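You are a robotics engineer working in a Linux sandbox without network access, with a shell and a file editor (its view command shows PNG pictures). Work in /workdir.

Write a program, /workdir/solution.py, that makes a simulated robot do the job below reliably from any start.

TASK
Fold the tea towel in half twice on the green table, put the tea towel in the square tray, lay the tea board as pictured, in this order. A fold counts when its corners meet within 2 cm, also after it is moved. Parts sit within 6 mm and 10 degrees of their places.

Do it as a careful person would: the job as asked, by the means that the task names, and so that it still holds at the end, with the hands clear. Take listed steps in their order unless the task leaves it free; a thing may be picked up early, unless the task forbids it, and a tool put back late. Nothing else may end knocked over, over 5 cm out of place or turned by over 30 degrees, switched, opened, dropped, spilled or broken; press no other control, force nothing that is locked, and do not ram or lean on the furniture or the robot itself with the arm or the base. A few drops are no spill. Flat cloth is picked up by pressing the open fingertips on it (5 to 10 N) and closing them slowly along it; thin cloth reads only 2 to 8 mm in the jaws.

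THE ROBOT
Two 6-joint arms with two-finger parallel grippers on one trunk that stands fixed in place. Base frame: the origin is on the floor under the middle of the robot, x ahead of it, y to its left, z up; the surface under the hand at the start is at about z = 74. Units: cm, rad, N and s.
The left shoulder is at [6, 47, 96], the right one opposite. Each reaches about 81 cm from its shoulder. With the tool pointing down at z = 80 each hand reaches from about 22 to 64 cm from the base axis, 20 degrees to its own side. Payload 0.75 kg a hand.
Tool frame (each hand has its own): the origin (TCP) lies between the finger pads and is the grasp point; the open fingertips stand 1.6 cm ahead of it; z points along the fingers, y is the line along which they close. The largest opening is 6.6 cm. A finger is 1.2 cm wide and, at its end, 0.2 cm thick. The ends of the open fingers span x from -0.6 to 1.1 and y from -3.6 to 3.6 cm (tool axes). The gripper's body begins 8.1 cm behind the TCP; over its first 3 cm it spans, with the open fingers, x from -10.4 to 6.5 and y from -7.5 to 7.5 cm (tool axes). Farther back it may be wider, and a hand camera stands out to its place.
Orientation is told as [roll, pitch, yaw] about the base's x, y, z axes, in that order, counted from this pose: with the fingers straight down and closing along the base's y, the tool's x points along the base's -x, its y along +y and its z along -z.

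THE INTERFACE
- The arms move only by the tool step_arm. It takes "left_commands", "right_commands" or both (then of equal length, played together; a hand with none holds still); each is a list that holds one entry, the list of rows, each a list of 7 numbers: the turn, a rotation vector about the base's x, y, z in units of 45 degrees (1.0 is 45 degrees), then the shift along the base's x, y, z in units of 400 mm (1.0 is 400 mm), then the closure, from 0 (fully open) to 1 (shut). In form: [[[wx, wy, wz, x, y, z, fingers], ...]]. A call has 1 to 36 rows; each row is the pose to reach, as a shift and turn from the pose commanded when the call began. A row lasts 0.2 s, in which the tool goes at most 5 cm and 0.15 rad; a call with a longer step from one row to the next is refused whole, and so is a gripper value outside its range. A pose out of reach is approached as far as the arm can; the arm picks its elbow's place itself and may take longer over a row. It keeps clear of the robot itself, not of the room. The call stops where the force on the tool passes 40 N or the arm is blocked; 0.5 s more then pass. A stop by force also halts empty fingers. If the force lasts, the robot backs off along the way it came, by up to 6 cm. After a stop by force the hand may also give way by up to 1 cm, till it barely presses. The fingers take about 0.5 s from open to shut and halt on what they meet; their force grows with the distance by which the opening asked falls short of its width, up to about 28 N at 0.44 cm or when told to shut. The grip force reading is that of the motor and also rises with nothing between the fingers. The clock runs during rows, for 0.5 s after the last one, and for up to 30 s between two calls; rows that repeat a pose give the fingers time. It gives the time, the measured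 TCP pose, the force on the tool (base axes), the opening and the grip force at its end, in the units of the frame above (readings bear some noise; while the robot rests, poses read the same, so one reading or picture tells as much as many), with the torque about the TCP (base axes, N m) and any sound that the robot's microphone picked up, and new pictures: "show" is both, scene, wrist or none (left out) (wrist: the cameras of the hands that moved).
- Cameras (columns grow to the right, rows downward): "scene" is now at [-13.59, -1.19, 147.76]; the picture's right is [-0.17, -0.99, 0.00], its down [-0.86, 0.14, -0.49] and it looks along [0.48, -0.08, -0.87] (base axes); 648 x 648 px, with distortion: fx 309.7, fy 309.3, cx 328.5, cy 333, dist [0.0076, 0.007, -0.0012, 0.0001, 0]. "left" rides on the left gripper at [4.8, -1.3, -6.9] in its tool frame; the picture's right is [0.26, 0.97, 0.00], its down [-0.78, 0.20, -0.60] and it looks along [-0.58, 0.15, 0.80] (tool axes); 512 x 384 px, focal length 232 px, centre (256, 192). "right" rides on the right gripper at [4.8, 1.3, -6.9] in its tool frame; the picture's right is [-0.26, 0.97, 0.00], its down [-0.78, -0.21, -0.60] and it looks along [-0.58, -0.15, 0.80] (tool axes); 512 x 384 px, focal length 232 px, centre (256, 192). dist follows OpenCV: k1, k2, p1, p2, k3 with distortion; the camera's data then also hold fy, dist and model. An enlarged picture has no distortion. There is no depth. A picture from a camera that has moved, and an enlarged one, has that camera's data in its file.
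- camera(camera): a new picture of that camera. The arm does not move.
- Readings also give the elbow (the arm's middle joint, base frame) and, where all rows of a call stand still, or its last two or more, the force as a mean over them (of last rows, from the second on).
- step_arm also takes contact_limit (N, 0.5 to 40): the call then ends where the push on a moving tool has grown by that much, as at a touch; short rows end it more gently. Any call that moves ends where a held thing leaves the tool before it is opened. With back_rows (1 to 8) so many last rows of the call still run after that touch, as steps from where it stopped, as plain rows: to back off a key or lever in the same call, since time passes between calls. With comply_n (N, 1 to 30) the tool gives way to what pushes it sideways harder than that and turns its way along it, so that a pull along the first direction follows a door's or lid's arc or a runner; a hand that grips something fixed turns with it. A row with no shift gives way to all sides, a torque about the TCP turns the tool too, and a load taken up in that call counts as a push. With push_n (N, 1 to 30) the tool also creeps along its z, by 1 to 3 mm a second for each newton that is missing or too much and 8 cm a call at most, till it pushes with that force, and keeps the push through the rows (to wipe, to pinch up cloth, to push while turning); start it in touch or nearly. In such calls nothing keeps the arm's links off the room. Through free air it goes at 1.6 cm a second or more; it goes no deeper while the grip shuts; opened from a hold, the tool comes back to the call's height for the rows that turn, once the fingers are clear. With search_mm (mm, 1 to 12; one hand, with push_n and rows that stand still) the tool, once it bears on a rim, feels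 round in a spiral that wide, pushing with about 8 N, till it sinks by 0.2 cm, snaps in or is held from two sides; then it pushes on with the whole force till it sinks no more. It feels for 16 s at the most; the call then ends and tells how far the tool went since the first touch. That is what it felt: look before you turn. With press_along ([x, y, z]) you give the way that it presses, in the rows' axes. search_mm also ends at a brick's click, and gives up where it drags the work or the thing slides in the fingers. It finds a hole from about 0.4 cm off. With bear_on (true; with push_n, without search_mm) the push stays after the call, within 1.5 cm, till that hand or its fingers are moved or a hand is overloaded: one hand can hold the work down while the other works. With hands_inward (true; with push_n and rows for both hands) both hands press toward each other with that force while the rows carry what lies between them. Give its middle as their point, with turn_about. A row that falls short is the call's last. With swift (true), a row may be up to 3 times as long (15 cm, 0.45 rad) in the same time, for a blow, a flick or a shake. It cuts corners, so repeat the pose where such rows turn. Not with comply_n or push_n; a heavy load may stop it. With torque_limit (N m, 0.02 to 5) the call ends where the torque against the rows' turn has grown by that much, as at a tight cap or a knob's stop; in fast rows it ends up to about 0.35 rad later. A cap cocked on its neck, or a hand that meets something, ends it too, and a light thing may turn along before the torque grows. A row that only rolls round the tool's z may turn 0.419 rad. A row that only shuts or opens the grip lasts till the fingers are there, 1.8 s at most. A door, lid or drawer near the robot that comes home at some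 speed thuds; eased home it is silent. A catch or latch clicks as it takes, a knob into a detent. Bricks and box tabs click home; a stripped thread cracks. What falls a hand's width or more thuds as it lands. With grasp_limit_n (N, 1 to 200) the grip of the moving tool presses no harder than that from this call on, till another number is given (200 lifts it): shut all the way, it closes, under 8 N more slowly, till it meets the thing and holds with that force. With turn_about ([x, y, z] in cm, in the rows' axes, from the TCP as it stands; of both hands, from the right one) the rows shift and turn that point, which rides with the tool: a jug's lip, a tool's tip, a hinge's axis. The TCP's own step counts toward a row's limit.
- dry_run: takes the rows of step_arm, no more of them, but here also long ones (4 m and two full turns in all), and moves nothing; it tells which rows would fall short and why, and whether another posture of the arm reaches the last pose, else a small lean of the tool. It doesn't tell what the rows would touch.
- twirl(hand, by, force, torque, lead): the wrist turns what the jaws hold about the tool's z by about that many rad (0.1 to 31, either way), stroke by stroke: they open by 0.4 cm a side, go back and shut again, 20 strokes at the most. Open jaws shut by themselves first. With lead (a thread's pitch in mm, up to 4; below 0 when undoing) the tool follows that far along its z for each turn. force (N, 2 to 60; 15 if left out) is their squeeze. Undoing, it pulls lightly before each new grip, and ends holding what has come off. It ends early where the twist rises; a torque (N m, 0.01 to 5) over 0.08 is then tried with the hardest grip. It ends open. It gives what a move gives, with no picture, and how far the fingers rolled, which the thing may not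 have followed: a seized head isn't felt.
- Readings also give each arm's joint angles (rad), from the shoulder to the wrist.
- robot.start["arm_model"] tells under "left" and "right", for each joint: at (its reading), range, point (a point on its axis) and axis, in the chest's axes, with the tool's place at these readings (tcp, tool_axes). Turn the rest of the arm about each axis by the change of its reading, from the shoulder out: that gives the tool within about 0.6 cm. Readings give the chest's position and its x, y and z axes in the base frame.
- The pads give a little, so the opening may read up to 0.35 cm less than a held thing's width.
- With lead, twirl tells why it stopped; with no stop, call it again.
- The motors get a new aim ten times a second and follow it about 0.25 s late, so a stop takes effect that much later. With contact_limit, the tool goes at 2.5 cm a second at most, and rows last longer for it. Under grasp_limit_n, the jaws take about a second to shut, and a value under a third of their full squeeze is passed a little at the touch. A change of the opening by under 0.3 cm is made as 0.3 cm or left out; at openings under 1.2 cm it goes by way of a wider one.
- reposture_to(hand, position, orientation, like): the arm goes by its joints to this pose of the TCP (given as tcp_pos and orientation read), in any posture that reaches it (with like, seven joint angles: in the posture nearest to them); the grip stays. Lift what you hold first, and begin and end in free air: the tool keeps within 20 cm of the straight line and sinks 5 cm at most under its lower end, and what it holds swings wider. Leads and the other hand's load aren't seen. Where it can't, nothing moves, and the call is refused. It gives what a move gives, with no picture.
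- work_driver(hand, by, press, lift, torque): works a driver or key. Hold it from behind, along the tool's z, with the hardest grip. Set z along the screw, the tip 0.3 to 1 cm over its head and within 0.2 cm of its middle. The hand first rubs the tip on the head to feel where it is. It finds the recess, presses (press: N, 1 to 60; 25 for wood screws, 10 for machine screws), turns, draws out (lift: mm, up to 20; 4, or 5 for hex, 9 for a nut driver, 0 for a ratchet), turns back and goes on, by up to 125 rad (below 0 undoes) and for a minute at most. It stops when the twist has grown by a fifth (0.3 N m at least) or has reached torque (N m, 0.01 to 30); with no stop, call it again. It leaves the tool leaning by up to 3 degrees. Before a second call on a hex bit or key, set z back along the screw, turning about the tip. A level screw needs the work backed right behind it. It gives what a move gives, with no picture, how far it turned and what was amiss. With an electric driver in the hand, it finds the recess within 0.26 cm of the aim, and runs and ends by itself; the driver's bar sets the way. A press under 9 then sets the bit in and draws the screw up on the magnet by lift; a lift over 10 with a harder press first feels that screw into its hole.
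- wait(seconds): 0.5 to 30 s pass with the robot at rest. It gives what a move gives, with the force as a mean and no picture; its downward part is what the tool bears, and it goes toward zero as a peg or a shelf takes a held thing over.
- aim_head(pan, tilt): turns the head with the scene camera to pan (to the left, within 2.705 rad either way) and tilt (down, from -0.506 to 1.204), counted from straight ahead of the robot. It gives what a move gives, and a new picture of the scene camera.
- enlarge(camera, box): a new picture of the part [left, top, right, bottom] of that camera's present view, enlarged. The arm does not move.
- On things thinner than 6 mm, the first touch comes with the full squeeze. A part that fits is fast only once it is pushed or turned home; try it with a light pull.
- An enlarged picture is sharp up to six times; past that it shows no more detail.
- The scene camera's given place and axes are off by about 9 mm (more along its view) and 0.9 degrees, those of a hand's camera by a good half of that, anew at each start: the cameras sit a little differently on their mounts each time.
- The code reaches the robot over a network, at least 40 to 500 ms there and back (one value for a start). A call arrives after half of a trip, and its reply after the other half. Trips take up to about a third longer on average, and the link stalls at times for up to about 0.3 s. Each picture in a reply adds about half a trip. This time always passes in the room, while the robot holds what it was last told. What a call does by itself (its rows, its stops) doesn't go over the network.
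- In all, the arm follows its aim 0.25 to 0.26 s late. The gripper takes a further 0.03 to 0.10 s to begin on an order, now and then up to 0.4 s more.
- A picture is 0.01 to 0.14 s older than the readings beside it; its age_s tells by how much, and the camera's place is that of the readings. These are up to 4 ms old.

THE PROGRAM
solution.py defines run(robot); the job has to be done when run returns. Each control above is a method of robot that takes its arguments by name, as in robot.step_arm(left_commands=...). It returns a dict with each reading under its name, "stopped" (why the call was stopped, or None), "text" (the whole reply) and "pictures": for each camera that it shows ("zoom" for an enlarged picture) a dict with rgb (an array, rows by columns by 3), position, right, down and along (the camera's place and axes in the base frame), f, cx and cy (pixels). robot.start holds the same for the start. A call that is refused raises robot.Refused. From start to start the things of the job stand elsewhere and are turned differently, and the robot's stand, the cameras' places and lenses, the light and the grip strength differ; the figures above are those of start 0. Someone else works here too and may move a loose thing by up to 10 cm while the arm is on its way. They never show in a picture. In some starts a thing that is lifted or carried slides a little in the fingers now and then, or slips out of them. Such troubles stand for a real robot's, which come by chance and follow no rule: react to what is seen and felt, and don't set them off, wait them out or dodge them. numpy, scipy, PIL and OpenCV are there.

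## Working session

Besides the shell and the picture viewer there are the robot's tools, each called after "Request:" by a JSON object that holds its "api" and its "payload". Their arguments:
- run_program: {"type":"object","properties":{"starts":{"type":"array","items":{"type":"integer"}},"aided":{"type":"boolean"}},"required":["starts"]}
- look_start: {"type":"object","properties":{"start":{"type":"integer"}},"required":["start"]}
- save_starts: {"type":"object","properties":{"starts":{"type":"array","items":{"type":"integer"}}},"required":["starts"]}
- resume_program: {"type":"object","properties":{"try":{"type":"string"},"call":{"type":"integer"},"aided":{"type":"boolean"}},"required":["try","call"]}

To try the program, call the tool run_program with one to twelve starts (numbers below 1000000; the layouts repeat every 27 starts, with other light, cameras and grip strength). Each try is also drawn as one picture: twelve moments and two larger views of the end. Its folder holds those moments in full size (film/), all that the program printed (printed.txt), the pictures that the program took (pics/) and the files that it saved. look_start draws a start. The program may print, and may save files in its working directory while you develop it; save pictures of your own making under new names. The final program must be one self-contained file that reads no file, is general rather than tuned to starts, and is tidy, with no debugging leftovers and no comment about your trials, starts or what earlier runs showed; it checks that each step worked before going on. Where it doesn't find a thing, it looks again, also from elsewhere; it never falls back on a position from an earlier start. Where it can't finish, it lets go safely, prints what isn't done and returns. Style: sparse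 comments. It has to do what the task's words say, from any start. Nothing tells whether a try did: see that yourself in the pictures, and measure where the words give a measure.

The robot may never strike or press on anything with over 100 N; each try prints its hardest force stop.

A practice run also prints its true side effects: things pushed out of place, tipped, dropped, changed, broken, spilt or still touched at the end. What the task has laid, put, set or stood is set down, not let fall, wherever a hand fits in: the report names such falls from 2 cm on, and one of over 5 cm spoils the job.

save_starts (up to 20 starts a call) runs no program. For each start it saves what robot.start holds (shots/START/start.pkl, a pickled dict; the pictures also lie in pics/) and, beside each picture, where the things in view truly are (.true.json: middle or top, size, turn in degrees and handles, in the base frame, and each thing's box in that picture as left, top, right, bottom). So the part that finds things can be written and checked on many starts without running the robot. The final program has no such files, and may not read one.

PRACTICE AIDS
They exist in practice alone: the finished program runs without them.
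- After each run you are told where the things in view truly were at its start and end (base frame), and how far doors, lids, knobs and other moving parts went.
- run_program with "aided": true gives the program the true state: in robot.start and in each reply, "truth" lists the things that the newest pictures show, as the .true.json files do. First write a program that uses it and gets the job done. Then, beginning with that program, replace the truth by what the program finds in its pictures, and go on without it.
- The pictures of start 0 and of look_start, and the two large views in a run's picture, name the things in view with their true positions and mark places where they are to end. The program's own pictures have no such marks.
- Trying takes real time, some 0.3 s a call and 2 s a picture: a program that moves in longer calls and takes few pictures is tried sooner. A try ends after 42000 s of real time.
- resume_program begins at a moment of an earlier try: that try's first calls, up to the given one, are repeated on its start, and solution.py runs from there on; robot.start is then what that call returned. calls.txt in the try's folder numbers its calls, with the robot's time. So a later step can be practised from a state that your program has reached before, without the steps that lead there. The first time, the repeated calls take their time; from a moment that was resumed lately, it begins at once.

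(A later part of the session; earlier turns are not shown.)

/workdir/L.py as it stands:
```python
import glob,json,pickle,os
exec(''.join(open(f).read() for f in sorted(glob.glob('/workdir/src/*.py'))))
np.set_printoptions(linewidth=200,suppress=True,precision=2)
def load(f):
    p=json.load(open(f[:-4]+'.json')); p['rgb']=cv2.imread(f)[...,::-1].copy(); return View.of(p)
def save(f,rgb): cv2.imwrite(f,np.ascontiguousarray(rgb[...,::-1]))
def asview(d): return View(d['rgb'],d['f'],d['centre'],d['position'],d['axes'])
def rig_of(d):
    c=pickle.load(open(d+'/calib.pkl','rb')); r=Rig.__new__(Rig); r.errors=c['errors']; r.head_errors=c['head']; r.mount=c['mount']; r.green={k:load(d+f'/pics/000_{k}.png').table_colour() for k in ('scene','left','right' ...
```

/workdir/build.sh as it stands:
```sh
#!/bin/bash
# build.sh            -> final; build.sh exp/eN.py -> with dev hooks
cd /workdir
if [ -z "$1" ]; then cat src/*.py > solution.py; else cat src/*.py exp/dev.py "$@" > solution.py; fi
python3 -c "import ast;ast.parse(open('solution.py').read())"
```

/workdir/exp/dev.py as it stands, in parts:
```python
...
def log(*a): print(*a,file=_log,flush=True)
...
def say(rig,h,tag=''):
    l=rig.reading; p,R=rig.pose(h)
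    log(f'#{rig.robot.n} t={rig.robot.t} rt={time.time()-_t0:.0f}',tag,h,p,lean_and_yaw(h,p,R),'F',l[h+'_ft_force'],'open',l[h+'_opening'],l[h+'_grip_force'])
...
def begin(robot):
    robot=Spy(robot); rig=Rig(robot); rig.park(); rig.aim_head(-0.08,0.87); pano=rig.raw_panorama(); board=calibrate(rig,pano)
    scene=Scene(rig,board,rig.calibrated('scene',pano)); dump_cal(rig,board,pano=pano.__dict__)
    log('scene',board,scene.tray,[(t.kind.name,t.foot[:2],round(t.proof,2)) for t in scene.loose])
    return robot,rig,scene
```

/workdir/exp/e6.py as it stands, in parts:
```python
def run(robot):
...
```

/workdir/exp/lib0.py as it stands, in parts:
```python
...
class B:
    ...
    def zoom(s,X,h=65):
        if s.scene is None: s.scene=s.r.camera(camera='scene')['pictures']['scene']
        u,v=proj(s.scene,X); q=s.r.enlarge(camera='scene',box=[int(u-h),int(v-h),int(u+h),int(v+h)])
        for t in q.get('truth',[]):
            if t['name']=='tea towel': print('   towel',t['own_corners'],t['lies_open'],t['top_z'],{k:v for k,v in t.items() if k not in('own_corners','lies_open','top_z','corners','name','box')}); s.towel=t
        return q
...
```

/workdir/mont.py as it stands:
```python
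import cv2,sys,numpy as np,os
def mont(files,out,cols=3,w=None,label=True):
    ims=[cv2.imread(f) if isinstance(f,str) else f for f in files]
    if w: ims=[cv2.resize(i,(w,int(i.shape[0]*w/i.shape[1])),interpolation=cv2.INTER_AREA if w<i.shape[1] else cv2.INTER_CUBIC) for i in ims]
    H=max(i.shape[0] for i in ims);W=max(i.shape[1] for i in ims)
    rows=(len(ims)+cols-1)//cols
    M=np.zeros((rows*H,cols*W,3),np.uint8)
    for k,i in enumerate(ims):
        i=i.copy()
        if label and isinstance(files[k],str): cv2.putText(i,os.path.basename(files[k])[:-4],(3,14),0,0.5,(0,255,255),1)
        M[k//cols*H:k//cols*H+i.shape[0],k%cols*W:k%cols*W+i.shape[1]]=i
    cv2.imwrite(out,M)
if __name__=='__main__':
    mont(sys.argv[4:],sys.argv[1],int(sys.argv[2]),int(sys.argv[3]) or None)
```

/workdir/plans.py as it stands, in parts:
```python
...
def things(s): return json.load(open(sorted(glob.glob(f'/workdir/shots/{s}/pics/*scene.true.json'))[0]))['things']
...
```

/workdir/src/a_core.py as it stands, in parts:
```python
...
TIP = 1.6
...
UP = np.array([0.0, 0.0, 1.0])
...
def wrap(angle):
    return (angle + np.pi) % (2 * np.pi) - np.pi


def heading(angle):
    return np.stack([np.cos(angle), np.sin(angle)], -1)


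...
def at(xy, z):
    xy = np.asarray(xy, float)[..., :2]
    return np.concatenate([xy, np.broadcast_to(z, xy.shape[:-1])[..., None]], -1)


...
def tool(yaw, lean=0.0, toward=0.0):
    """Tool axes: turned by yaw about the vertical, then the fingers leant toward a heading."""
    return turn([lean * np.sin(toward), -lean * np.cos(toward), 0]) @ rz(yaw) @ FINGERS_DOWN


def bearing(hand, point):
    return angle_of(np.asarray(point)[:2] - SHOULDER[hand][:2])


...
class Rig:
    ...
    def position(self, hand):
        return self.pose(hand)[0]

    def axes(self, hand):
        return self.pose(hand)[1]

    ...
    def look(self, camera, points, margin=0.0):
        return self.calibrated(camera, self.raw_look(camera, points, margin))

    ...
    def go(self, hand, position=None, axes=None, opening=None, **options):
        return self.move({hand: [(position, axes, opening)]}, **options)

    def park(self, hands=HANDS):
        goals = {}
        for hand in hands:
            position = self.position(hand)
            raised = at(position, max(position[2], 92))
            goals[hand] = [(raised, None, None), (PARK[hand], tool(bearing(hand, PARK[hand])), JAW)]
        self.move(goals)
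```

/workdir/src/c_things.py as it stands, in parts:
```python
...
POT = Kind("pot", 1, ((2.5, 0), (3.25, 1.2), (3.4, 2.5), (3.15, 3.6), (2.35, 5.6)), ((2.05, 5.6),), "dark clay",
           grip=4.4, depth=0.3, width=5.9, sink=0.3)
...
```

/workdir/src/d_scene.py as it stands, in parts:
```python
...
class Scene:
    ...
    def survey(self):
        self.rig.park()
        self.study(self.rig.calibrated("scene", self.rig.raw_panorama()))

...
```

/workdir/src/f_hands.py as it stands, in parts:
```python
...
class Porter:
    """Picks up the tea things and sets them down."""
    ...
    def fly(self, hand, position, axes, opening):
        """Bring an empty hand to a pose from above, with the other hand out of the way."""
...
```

View /workdir/pics/a.png

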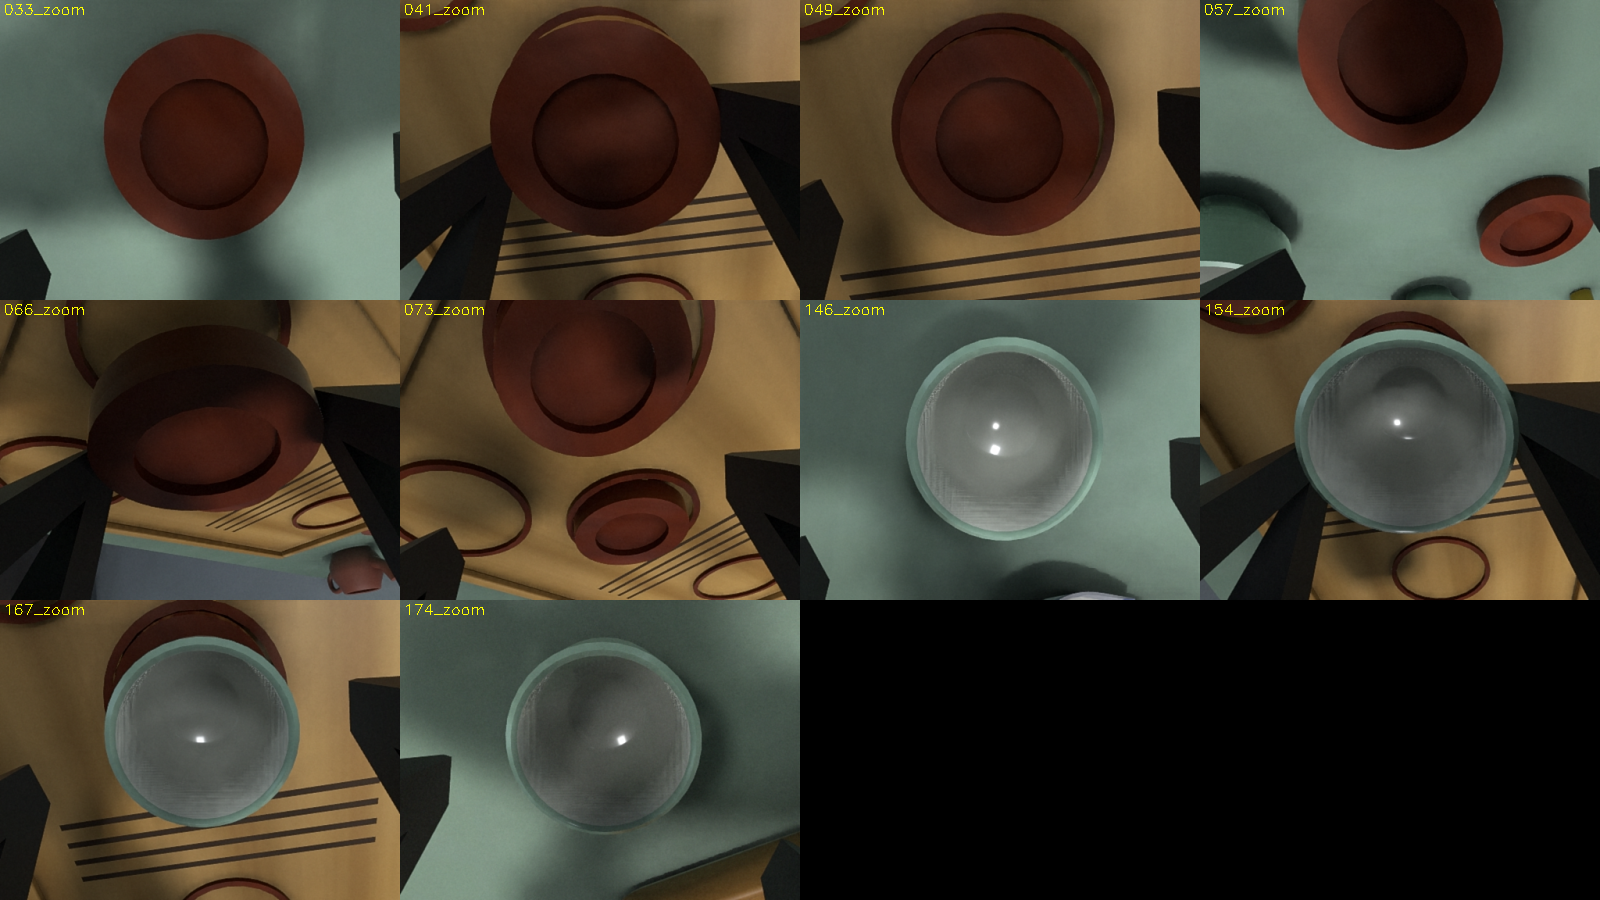

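```bash
cd /workdir && grep -n -m12 -A1 "pot\[" runs/010_start10/log.txt | cut -c1-220 | tail -n 22; grep -m1 "left the tool" runs/010_start10/calls.txt; grep -h -o "stopped in row.*" -r runs/010_start10/printed.txt | head -2; python3 - <<'EOF'
import glob,json
fs=sorted(glob.glob('/workdir/runs/010_start10/pics/*_zoom.json'))
o=[]
for f in fs[-60:]:
    j=json.load(open(f))
    if j['position'][2]<110: o.append(f[:-5]+'.png')
print(o)
import subprocess; subprocess.run(['python3','mont.py','pics/a.png','4','400',*o[-10:-6],*sorted(glob.glob('/workdir/runs/009_start25/pics/*zoom.png'))[-8:]])
EOF
```

```text
157:#304-310 t=516.1 rt=1007 take pot[ 60.52 -44.76  74.  ]y5.31p1.00 <right c0.1 l0 35>35> -> True
158-   [call 311 stopped] stopped in row 8 (right hand): the held thing left the tool; the commanded pose is now the
159:#304-312 t=522.3 rt=1018 carry pot[ 60.52 -44.76  74.  ]y5.31p1.00 pot[ 39.28 -28.07  75.6 ]y-0.06p0.00 <right c0.1 l0 35>35> -> False
160:#317-318 t=531.2 rt=1034 observe right pot[ 55.76 -39.76  74.  ]y5.67p1.00 -> pot[ 55.76 -39.72  74.  ]y5.67p1.00
161-#318-322 t=537.2 rt=1041 lower right [ 55.76 -39.72  79.7 ] . 0.40 0.20 -> True
--
163:#316-323 t=538.5 rt=1043 take pot[ 55.76 -39.76  74.  ]y5.67p1.00 <right c0.0 l0 40>40> -> True
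164-   [call 324 stopped] stopped in row 5 (right hand): the held thing left the tool; the commanded pose is now the
165:#316-325 t=543.8 rt=1051 carry pot[ 55.76 -39.76  74.  ]y5.67p1.00 pot[ 39.28 -28.07  75.6 ]y-0.06p0.00 <right c0.0 l0 40>40> -> False
166:#330-331 t=552.5 rt=1066 observe right pot[ 53.84 -38.36  74.  ]y5.27p1.00 -> pot[ 53.8  -38.32  74.  ]y5.27p1.00
167-#331-336 t=560.2 rt=1075 lower right [ 53.8  -38.32  79.7 ] . 0.40 0.20 -> True
--
169:#329-337 t=561.8 rt=1078 take pot[ 53.84 -38.36  74.  ]y5.27p1.00 <right c0.1 l0 35>35> -> True
170-   [call 338 stopped] stopped in row 4 (right hand): the held thing left the tool; the commanded pose is now the
171:#329-339 t=566.7 rt=1086 carry pot[ 53.84 -38.36  74.  ]y5.27p1.00 pot[ 39.28 -28.07  75.6 ]y-0.06p0.00 <right c0.1 l0 35>35> -> False
172:#344-345 t=575.5 rt=1100 observe right pot[ 53.16 -38.64  74.  ]y5.38p1.00 -> pot[ 53.16 -38.6   74.  ]y5.38p1.00
173-#345-349 t=581.5 rt=1107 lower right [ 53.16 -38.6   79.7 ] . 0.40 0.20 -> True
--
175:#343-350 t=583.0 rt=1109 take pot[ 53.16 -38.64  74.  ]y5.38p1.00 <right c0.1 l0 40>40> -> True
176-   [call 351 stopped] stopped in row 4 (right hand): the held thing left the tool; the commanded pose is now the
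177:#343-352 t=589.0 rt=1116 carry pot[ 53.16 -38.64  74.  ]y5.38p1.00 pot[ 39.28 -28.07  75.6 ]y-0.06p0.00 <right c0.1 l0 40>40> -> False
178-#357-358 t=597.6 rt=1132 observe right pot[ 52.28 -38.8   74.  ]y5.29p1.00 -> pot[ 52.24 -38.8   74.  ]y5.27p1.00
['/workdir/runs/010_start10/pics/232_zoom.png', '/workdir/runs/010_start10/pics/239_zoom.png', '/workdir/runs/010_start10/pics/246_zoom.png', '/workdir/runs/010_start10/pics/253_zoom.png', '/workdir/runs/010_start10/pics/259_zoom.png', '/workdir/runs/010_start10/pics/271_zoom.png', '/workdir/runs/010_start10/pics/277_zoom.png', '/workdir/runs/010_start10/pics/285_zoom.png', '/workdir/runs/010_start10/pics/293_zoom.png', '/workdir/runs/010_start10/pics/299_zoom.png', '/workdir/runs/010_start10/pics/307_zoom.png', '/workdir/runs/010_start10/pics/312_zoom.png', '/workdir/runs/010_start10/pics/314_zoom.png', '/workdir/runs/010_start10/pics/320_zoom.png', '/workdir/runs/010_start10/pics/327_zoom.png', '/workdir/runs/010_start10/pics/329_zoom.png', '/workdir/runs/010_start10/pics/335_zoom.png', '/workdir/runs/010_start10/pics/342_zoom.png', '/workdir/runs/010_start10/pics/348_zoom.png', '/workdir/runs/010_start10/pics/361_zoom.png', '/workdir/runs/010_start10/pics/374_zoom.png', '/workdir/runs/010_start10/pics/389_zoom.png', '/workdir/runs/010_start10/pics/403_zoom.png', '/workdir/runs/010_start10/pics/416_zoom.png', '/workdir/runs/010_start10/pics/430_zoom.png']
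```

View /workdir/pics/a.png

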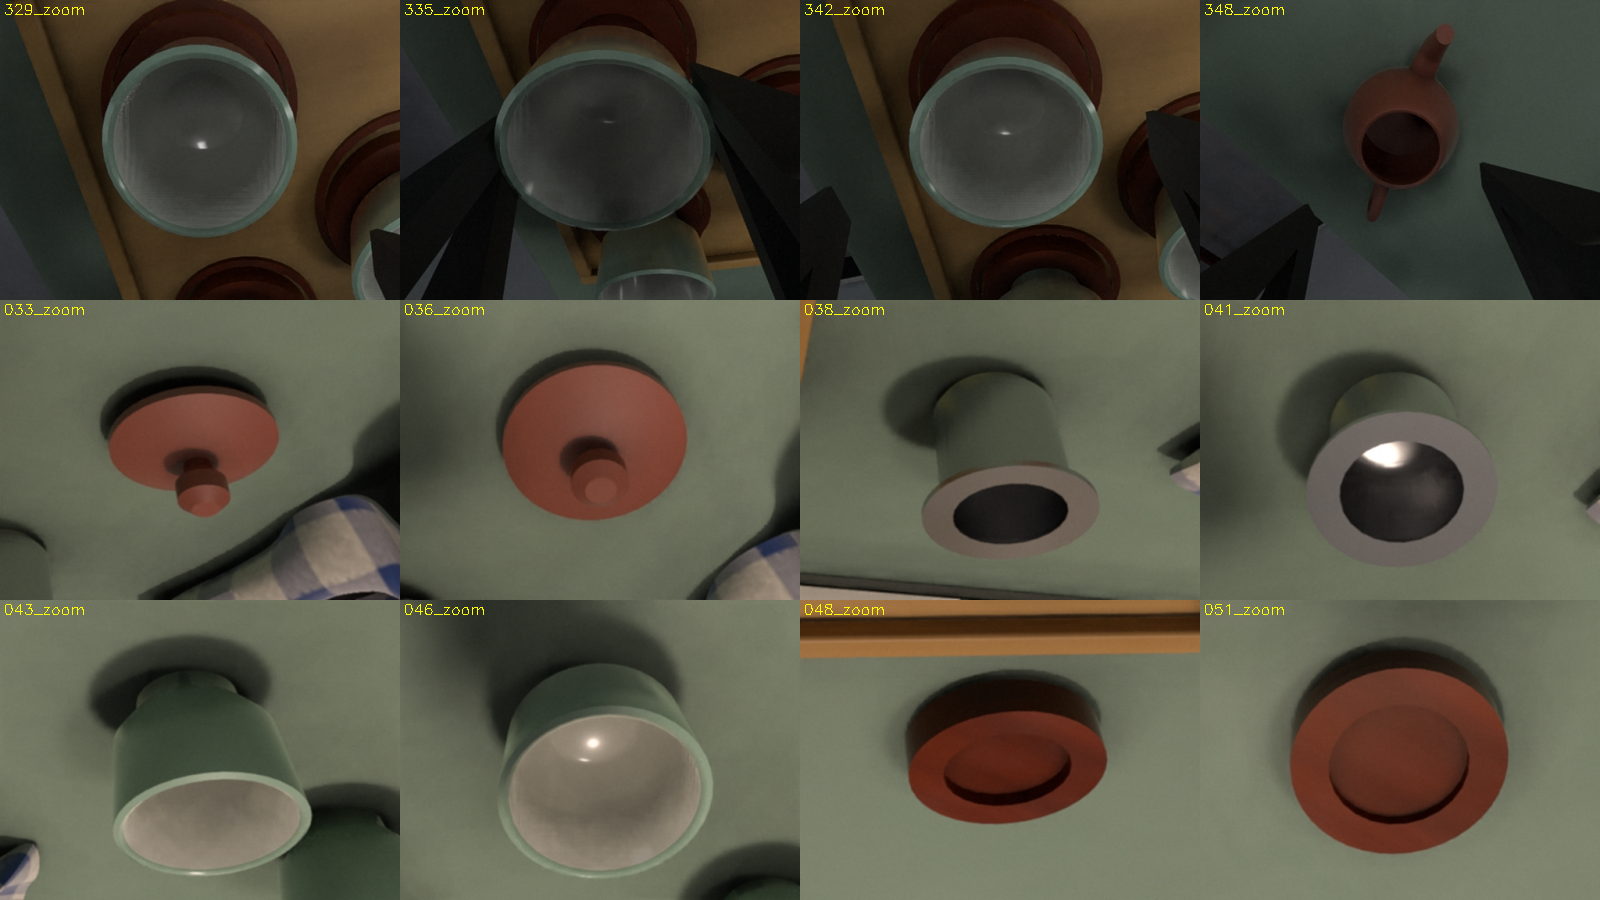

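```bash
cd /workdir && python3 - <<'EOF'
from plans import things
for t in things(10):
    if t['name'] in('small clay pot','clay lid','steel infuser','tea towel','basket','square tray'): print(t)
EOF
cat > exp/e7.py <<'EOF'
def run(robot):
    robot,rig,scene=begin(robot); P=Porter(rig,scene); h='right'
    pot=[t for t in scene.loose if t.kind is POT][0]
    def tp(tag):
        v=rig.look('scene',pot.foot+4*UP,9); log(tag,{k:v for k,v in robot.truth['small clay pot'].items() if k not in('name','box','size')})
    def trial(tag,point,axes,depth,wide,shut,lim):
        pos=point+(depth-TIP)*axes[:,2]
        P.fly(h,pos-6*axes[:,2],axes,wide); say(rig,h,tag+' hover '+str(pos-6*axes[:,2]))
        rig.go(h,pos-3*axes[:,2],axes,speed=2); rig.go(h,pos,axes,speed=1); say(rig,h,'at '+str(pos)); tp('before')
        rig.go(h,opening=shut,grasp_limit_n=lim); say(rig,h,'shut'); tp('shut'); rig.look(h,pot.foot+4*UP,8)
        p=rig.position(h); rig.go(h,p+2*UP,speed=1); say(rig,h,'up'); tp('up'); rig.look(h,pot.foot+6*UP,8)
        rig.reading=robot.wait(seconds=5); say(rig,h,'waited'); tp('waited')
        rig.go(h,p+0.5*UP,speed=1); rig.go(h,p,speed=.5); say(rig,h,'down'); rig.go(h,opening=wide,rows=3); rig.go(h,pos-6*axes[:,2],speed=2); tp('after')
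        rig.park([h]); scene.survey(); return [t for t in scene.loose if t.kind is POT][0]
    b=bearing(h,pot.foot)
    def along(yaw): return b+wrap(2*(yaw-b))/2
    y=along(pot.yaw); pot=trial('handle',pot.foot+at(5.5*heading(pot.yaw),4.7),tool(y,0.15,y),2.6,3.0,0.0,200)
    for beta,phi in ((0,1.4),(0.6,1.1)):
        phi=b+phi; s=np.radians(22); n=at(np.cos(s)*heading(phi),np.sin(s)); d=at(np.sin(s)*heading(phi),-np.cos(s)); t=at(heading(phi-np.pi/2),0.)
        z=np.cos(beta)*d+np.sin(beta)*t
        pot=trial(f'wall{beta}',pot.foot+at(2.2*heading(phi),5.6),np.c_[np.cross(n,z),n,z],1.5,2.0,0.0,200)
    pot=trial('inside',pot.foot+5.6*UP,tool(b,0.2,b),1.3,1.3,6.0,200)
EOF
./build.sh exp/e7.py
```

```text
{'name': 'tea towel', 'centre': [51.6, -11.9, 75.8], 'corners': [[42.4, -7.1, 74.1], [45.0, -16.1, 77.6], [60.3, -21.6, 74.9], [60.4, -1.5, 74.1]], 'top_z': 79.7, 'own_corners': [[45.7, -4.6, 74.1], [46.5, -14.3, 74.1], [60.8, -20.5, 74.1], [60.4, -1.5, 74.1]], 'lies_open': 0.34, 'box': [290, 245, 352, 301]}
{'name': 'basket', 'top': [58.6, 22.9, 74.5], 'size': [20.5, 20.5], 'yaw': -99.0}
{'name': 'small clay pot', 'centre': [60.8, -44.8, 76.8], 'size': [12.8, 6.8, 5.6], 'yaw': -56.0, 'tilt': 0, 'foot_top_z': [74.0, 79.6], 'box': [410, 222, 435, 249]}
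{'name': 'steel infuser', 'centre': [68.2, -18.2, 75.8], 'size': [4.8, 4.7, 3.6], 'yaw': -86.0, 'tilt': 0, 'foot_top_z': [74.0, 77.5], 'box': [330, 224, 345, 240]}
{'name': 'clay lid', 'centre': [57.8, -28.8, 75.5], 'size': [5.0, 5.0, 3.0], 'yaw': -35.0, 'tilt': 0, 'foot_top_z': [74.0, 77.0], 'box': [367, 247, 384, 259]}
{'name': 'square tray', 'centre': [58.6, 22.9, 75.5], 'size': [21.5, 21.5, 3.0], 'yaw': -99.0, 'tilt': 0, 'foot_top_z': [74.0, 77.0], 'box': [166, 243, 251, 302]}
```

Request:
{"api": "run_program", "payload": {"starts": [10], "aided": true}}

```text
start 10: the program ran to its end; ended at 194 s after 109 calls; force stops 0; side effects: none; picture: runs/012_start10/film.png
truly, at the start (base frame, cm): tea towel middle [51.6, -11.9, 75.8], its own corners [[45.7, -4.6, 74.1], [46.5, -14.3, 74.1], [60.8, -20.5, 74.1], [60.4, -1.5, 74.1]], 34% lying open; green table top [58.8, 15.0, 74.0], turned 90.0 degrees; basket top [58.6, 22.9, 74.5], turned -99.0 degrees; bamboo tea board middle [39.7, -35.9, 75.1], turned -1.0 degrees; cup stand middle [28.9, 29.6, 74.6], turned 87.0 degrees; celadon cup middle [37.3, 22.4, 76.0], turned -54.0 degrees; cup stand middle [38.2, 3.4, 74.6], turned 19.0 degrees; celadon cup middle [50.7, 0.6, 76.0], turned 53.0 degrees; cup stand middle [31.6, 12.9, 74.6], turned 42.0 degrees; celadon cup middle [30.2, -11.5, 76.0], turned 6.0 degrees; small clay pot middle [60.8, -44.8, 76.8], turned -56.0 degrees; steel infuser middle [68.2, -18.2, 75.8], turned -86.0 degrees; clay lid middle [57.8, -28.8, 75.5], turned -35.0 degrees; square tray middle [58.6, 22.9, 75.5], turned -99.0 degrees; thumb nut middle [35.8, 38.0, 74.5], turned -90.0 degrees; thumb nut middle [30.8, 38.0, 74.5], turned -90.0 degrees
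truly, at the end (base frame, cm): tea towel middle [51.6, -11.9, 75.8], its own corners [[45.7, -4.6, 74.1], [46.5, -14.3, 74.1], [60.8, -20.5, 74.1], [60.4, -1.5, 74.1]], 34% lying open; green table top [58.8, 15.0, 74.0], turned 90.0 degrees; basket top [58.6, 22.9, 74.5], turned -99.0 degrees; bamboo tea board middle [39.7, -35.9, 75.1], turned -1.0 degrees; cup stand middle [28.9, 29.6, 74.6], turned 87.0 degrees; celadon cup middle [37.3, 22.4, 76.0], turned -54.0 degrees; cup stand middle [38.2, 3.4, 74.6], turned 19.0 degrees; celadon cup middle [50.7, 0.6, 76.0], turned 53.0 degrees; cup stand middle [31.6, 12.9, 74.6], turned 42.0 degrees; celadon cup middle [30.2, -11.5, 76.0], turned 6.0 degrees; small clay pot middle [61.3, -44.2, 76.8], turned -52.0 degrees; steel infuser middle [68.2, -18.2, 75.8], turned -86.0 degrees; clay lid middle [57.8, -28.8, 75.5], turned -35.0 degrees; thumb nut middle [30.8, 43.0, 74.5], turned -90.0 degrees; thumb nut middle [35.8, 43.0, 74.5], turned -90.0 degrees; cell clamp middle [32.8, 49.2, 74.4], turned -90.0 degrees
```

```bash
cd /workdir && tail -n +7 runs/012_start10/log.txt | cut -c1-200; python3 - <<'EOF'
import glob,json,subprocess
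fs=sorted(glob.glob('/workdir/runs/012_start10/pics/*.json'))[20:]
o=[f[:-5]+'.png' for f in fs if 'true' not in f and (json.load(open(f))['f']>1300 or json.load(open(f))['position'][2]<110)]
print(len(o))
subprocess.run(['python3','mont.py','pics/a.png','7','230',*o[-28:]])
EOF
```

```text
#22 t=50.4 rt=93 handle hover [ 63.18 -48.7   83.64] right [ 62.85 -48.89  83.81] [-0.14 -0.07 -0.98] F [3.6, -0.5, 3.4] open 2.9 0.1
#24 t=53.3 rt=98 at [ 63.68 -49.44  77.71] right [ 63.95 -49.32  78.  ] [-0.12 -0.09 -0.98] F [-13.9, 0.3, 3.2] open 2.9 0.1
before {'centre': [60.8, -44.8, 76.8], 'yaw': -56.0, 'tilt': 0, 'foot_top_z': [74.0, 79.6]}
#26 t=55.4 rt=102 shut right [ 64.16 -49.36  77.99] [-0.12 -0.1  -0.98] F [-2.5, 0.2, 2.9] open 0.73 33.1
shut {'centre': [61.0, -44.8, 76.8], 'yaw': -52.0, 'tilt': 1, 'foot_top_z': [73.9, 79.8]}
#29 t=58.0 rt=109 up right [ 64.16 -49.41  79.9 ] [-0.12 -0.1  -0.98] F [9.9, 0.5, -3.8] open 0.73 32.9
up {'centre': [61.1, -44.8, 78.8], 'yaw': -53.0, 'tilt': 1, 'foot_top_z': [75.8, 81.7]}
#32 t=65.1 rt=125 waited right [ 64.28 -49.46  80.22] [-0.12 -0.1  -0.98] F [5.9, -0.9, -4.4] open 0.73 33.2
waited {'centre': [61.2, -44.8, 79.0], 'yaw': -53.0, 'tilt': 1, 'foot_top_z': [76.1, 81.9]}
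#35 t=68.2 rt=133 down right [ 64.09 -49.34  78.02] [-0.12 -0.09 -0.98] F [-17.1, -0.4, 2.4] open 0.73 33.2
after {'centre': [61.0, -44.6, 76.8], 'yaw': -53.0, 'tilt': 0, 'foot_top_z': [74.0, 79.6]}
#44 t=84.1 rt=161 wall0 hover [ 60.75 -44.68  85.26] right [ 60.05 -44.84  84.81] [ 0.38 -0.04 -0.14] F [-12.7, 0.5, 0.8] open 2.05 0.1
#46 t=87.2 rt=166 at [ 61.04 -42.46  79.69] right [ 61.02 -42.31  79.64] [ 0.38 -0.05 -0.13] F [-5.9, -0.1, 1.5] open 2.05 0.0
before {'centre': [61.0, -44.6, 76.8], 'yaw': -53.0, 'tilt': 0, 'foot_top_z': [74.0, 79.6]}
#48 t=89.2 rt=170 shut right [ 61.04 -42.25  79.44] [ 0.38 -0.05 -0.13] F [3.0, -1.5, 3.4] open 0.26 32.5
shut {'centre': [60.8, -44.5, 77.0], 'yaw': -58.0, 'tilt': 4, 'foot_top_z': [73.8, 80.1]}
#51 t=91.9 rt=178 up right [ 60.91 -42.33  81.34] [ 0.38 -0.04 -0.13] F [-1.8, -0.9, -6.4] open 0.26 32.6
up {'centre': [60.7, -44.6, 78.9], 'yaw': -58.0, 'tilt': 4, 'foot_top_z': [75.7, 82.1]}
#54 t=99.1 rt=193 waited right [ 61.07 -42.33  81.74] [ 0.38 -0.05 -0.13] F [2.9, -1.1, -5.1] open 0.26 33.2
waited {'centre': [60.9, -44.6, 79.3], 'yaw': -58.0, 'tilt': 4, 'foot_top_z': [76.1, 82.5]}
#57 t=102.2 rt=200 down right [ 60.98 -42.24  79.41] [ 0.38 -0.04 -0.13] F [-0.7, -0.1, 4.4] open 0.26 32.9
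after {'centre': [60.8, -44.5, 76.8], 'yaw': -57.0, 'tilt': 0, 'foot_top_z': [74.0, 79.6]}
#66 t=117.4 rt=225 wall0.6 hover [ 57.52 -42.8   84.27] right [ 57.23 -42.86  84.46] [ 0.03 -0.7  -0.57] F [1.3, 0.6, 0.8] open 2.01 0.1
#68 t=120.5 rt=230 at [ 61.37 -42.52  79.68] right [ 61.54 -42.51  80.01] [ 0.05 -0.7  -0.54] F [-9.1, -0.6, 5.4] open 2.01 0.1
before {'centre': [60.8, -44.5, 76.8], 'yaw': -57.0, 'tilt': 0, 'foot_top_z': [74.0, 79.6]}
#70 t=122.5 rt=234 shut right [ 61.62 -42.49  79.92] [ 0.05 -0.7  -0.55] F [-4.9, 0.6, 3.9] open 0.43 32.7
shut {'centre': [61.2, -44.4, 76.9], 'yaw': -51.0, 'tilt': 3, 'foot_top_z': [73.8, 80.1]}
#73 t=125.2 rt=242 up right [ 61.52 -42.56  81.49] [ 0.06 -0.69 -0.55] F [0.7, 1.1, -6.8] open 0.43 32.8
up {'centre': [61.1, -44.4, 78.5], 'yaw': -51.0, 'tilt': 3, 'foot_top_z': [75.4, 81.6]}
#76 t=132.4 rt=256 waited right [ 61.66 -42.56  81.79] [ 0.06 -0.7  -0.55] F [3.6, 1.4, -6.5] open 0.43 33.2
waited {'centre': [61.2, -44.4, 78.8], 'yaw': -51.0, 'tilt': 3, 'foot_top_z': [75.7, 82.0]}
#79 t=135.4 rt=263 down right [ 61.61 -42.45  79.95] [ 0.05 -0.7  -0.55] F [-9.7, -0.7, 4.3] open 0.43 33.2
after {'centre': [61.2, -44.3, 76.8], 'yaw': -51.0, 'tilt': 0, 'foot_top_z': [74.0, 79.6]}
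#88 t=150.8 rt=289 inside hover [ 59.63 -44.37  85.77] right [ 59.17 -44.62  85.71] [ 0.01 -0.2   0.04] F [-5.1, -0.6, 2.1] open 1.25 0.1
#90 t=153.8 rt=294 at [ 60.82 -44.32  79.89] right [ 60.81 -44.26  80.01] [ 0.01 -0.2   0.04] F [-11.7, -0.6, 2.5] open 1.25 0.0
before {'centre': [61.2, -44.3, 76.8], 'yaw': -51.0, 'tilt': 0, 'foot_top_z': [74.0, 79.6]}
#92 t=161.2 rt=305 shut right [ 60.85 -44.24  80.01] [ 0.01 -0.2   0.04] F [1.4, 0.3, 0.0] open 2.24 0.1
shut {'centre': [61.1, -44.2, 76.8], 'yaw': -52.0, 'tilt': 0, 'foot_top_z': [74.0, 79.7]}
#95 t=163.8 rt=313 up right [ 60.89 -44.32  81.84] [ 0.01 -0.2   0.04] F [1.9, 0.6, -6.2] open 2.24 0.2
up {'centre': [61.1, -44.3, 78.6], 'yaw': -52.0, 'tilt': 0, 'foot_top_z': [75.8, 81.5]}
#98 t=170.9 rt=328 waited right [ 61.03 -44.3   82.16] [ 0.01 -0.21  0.04] F [3.0, 0.7, -4.4] open 2.24 0.1
waited {'centre': [61.3, -44.3, 79.0], 'yaw': -52.0, 'tilt': 1, 'foot_top_z': [76.1, 81.8]}
#101 t=174.0 rt=336 down right [ 60.8  -44.16  80.07] [ 0.01 -0.2   0.05] F [-12.0, -0.1, 2.3] open 2.28 0.1
after {'centre': [61.3, -44.2, 76.8], 'yaw': -52.0, 'tilt': 0, 'foot_top_z': [74.0, 79.6]}
25
```

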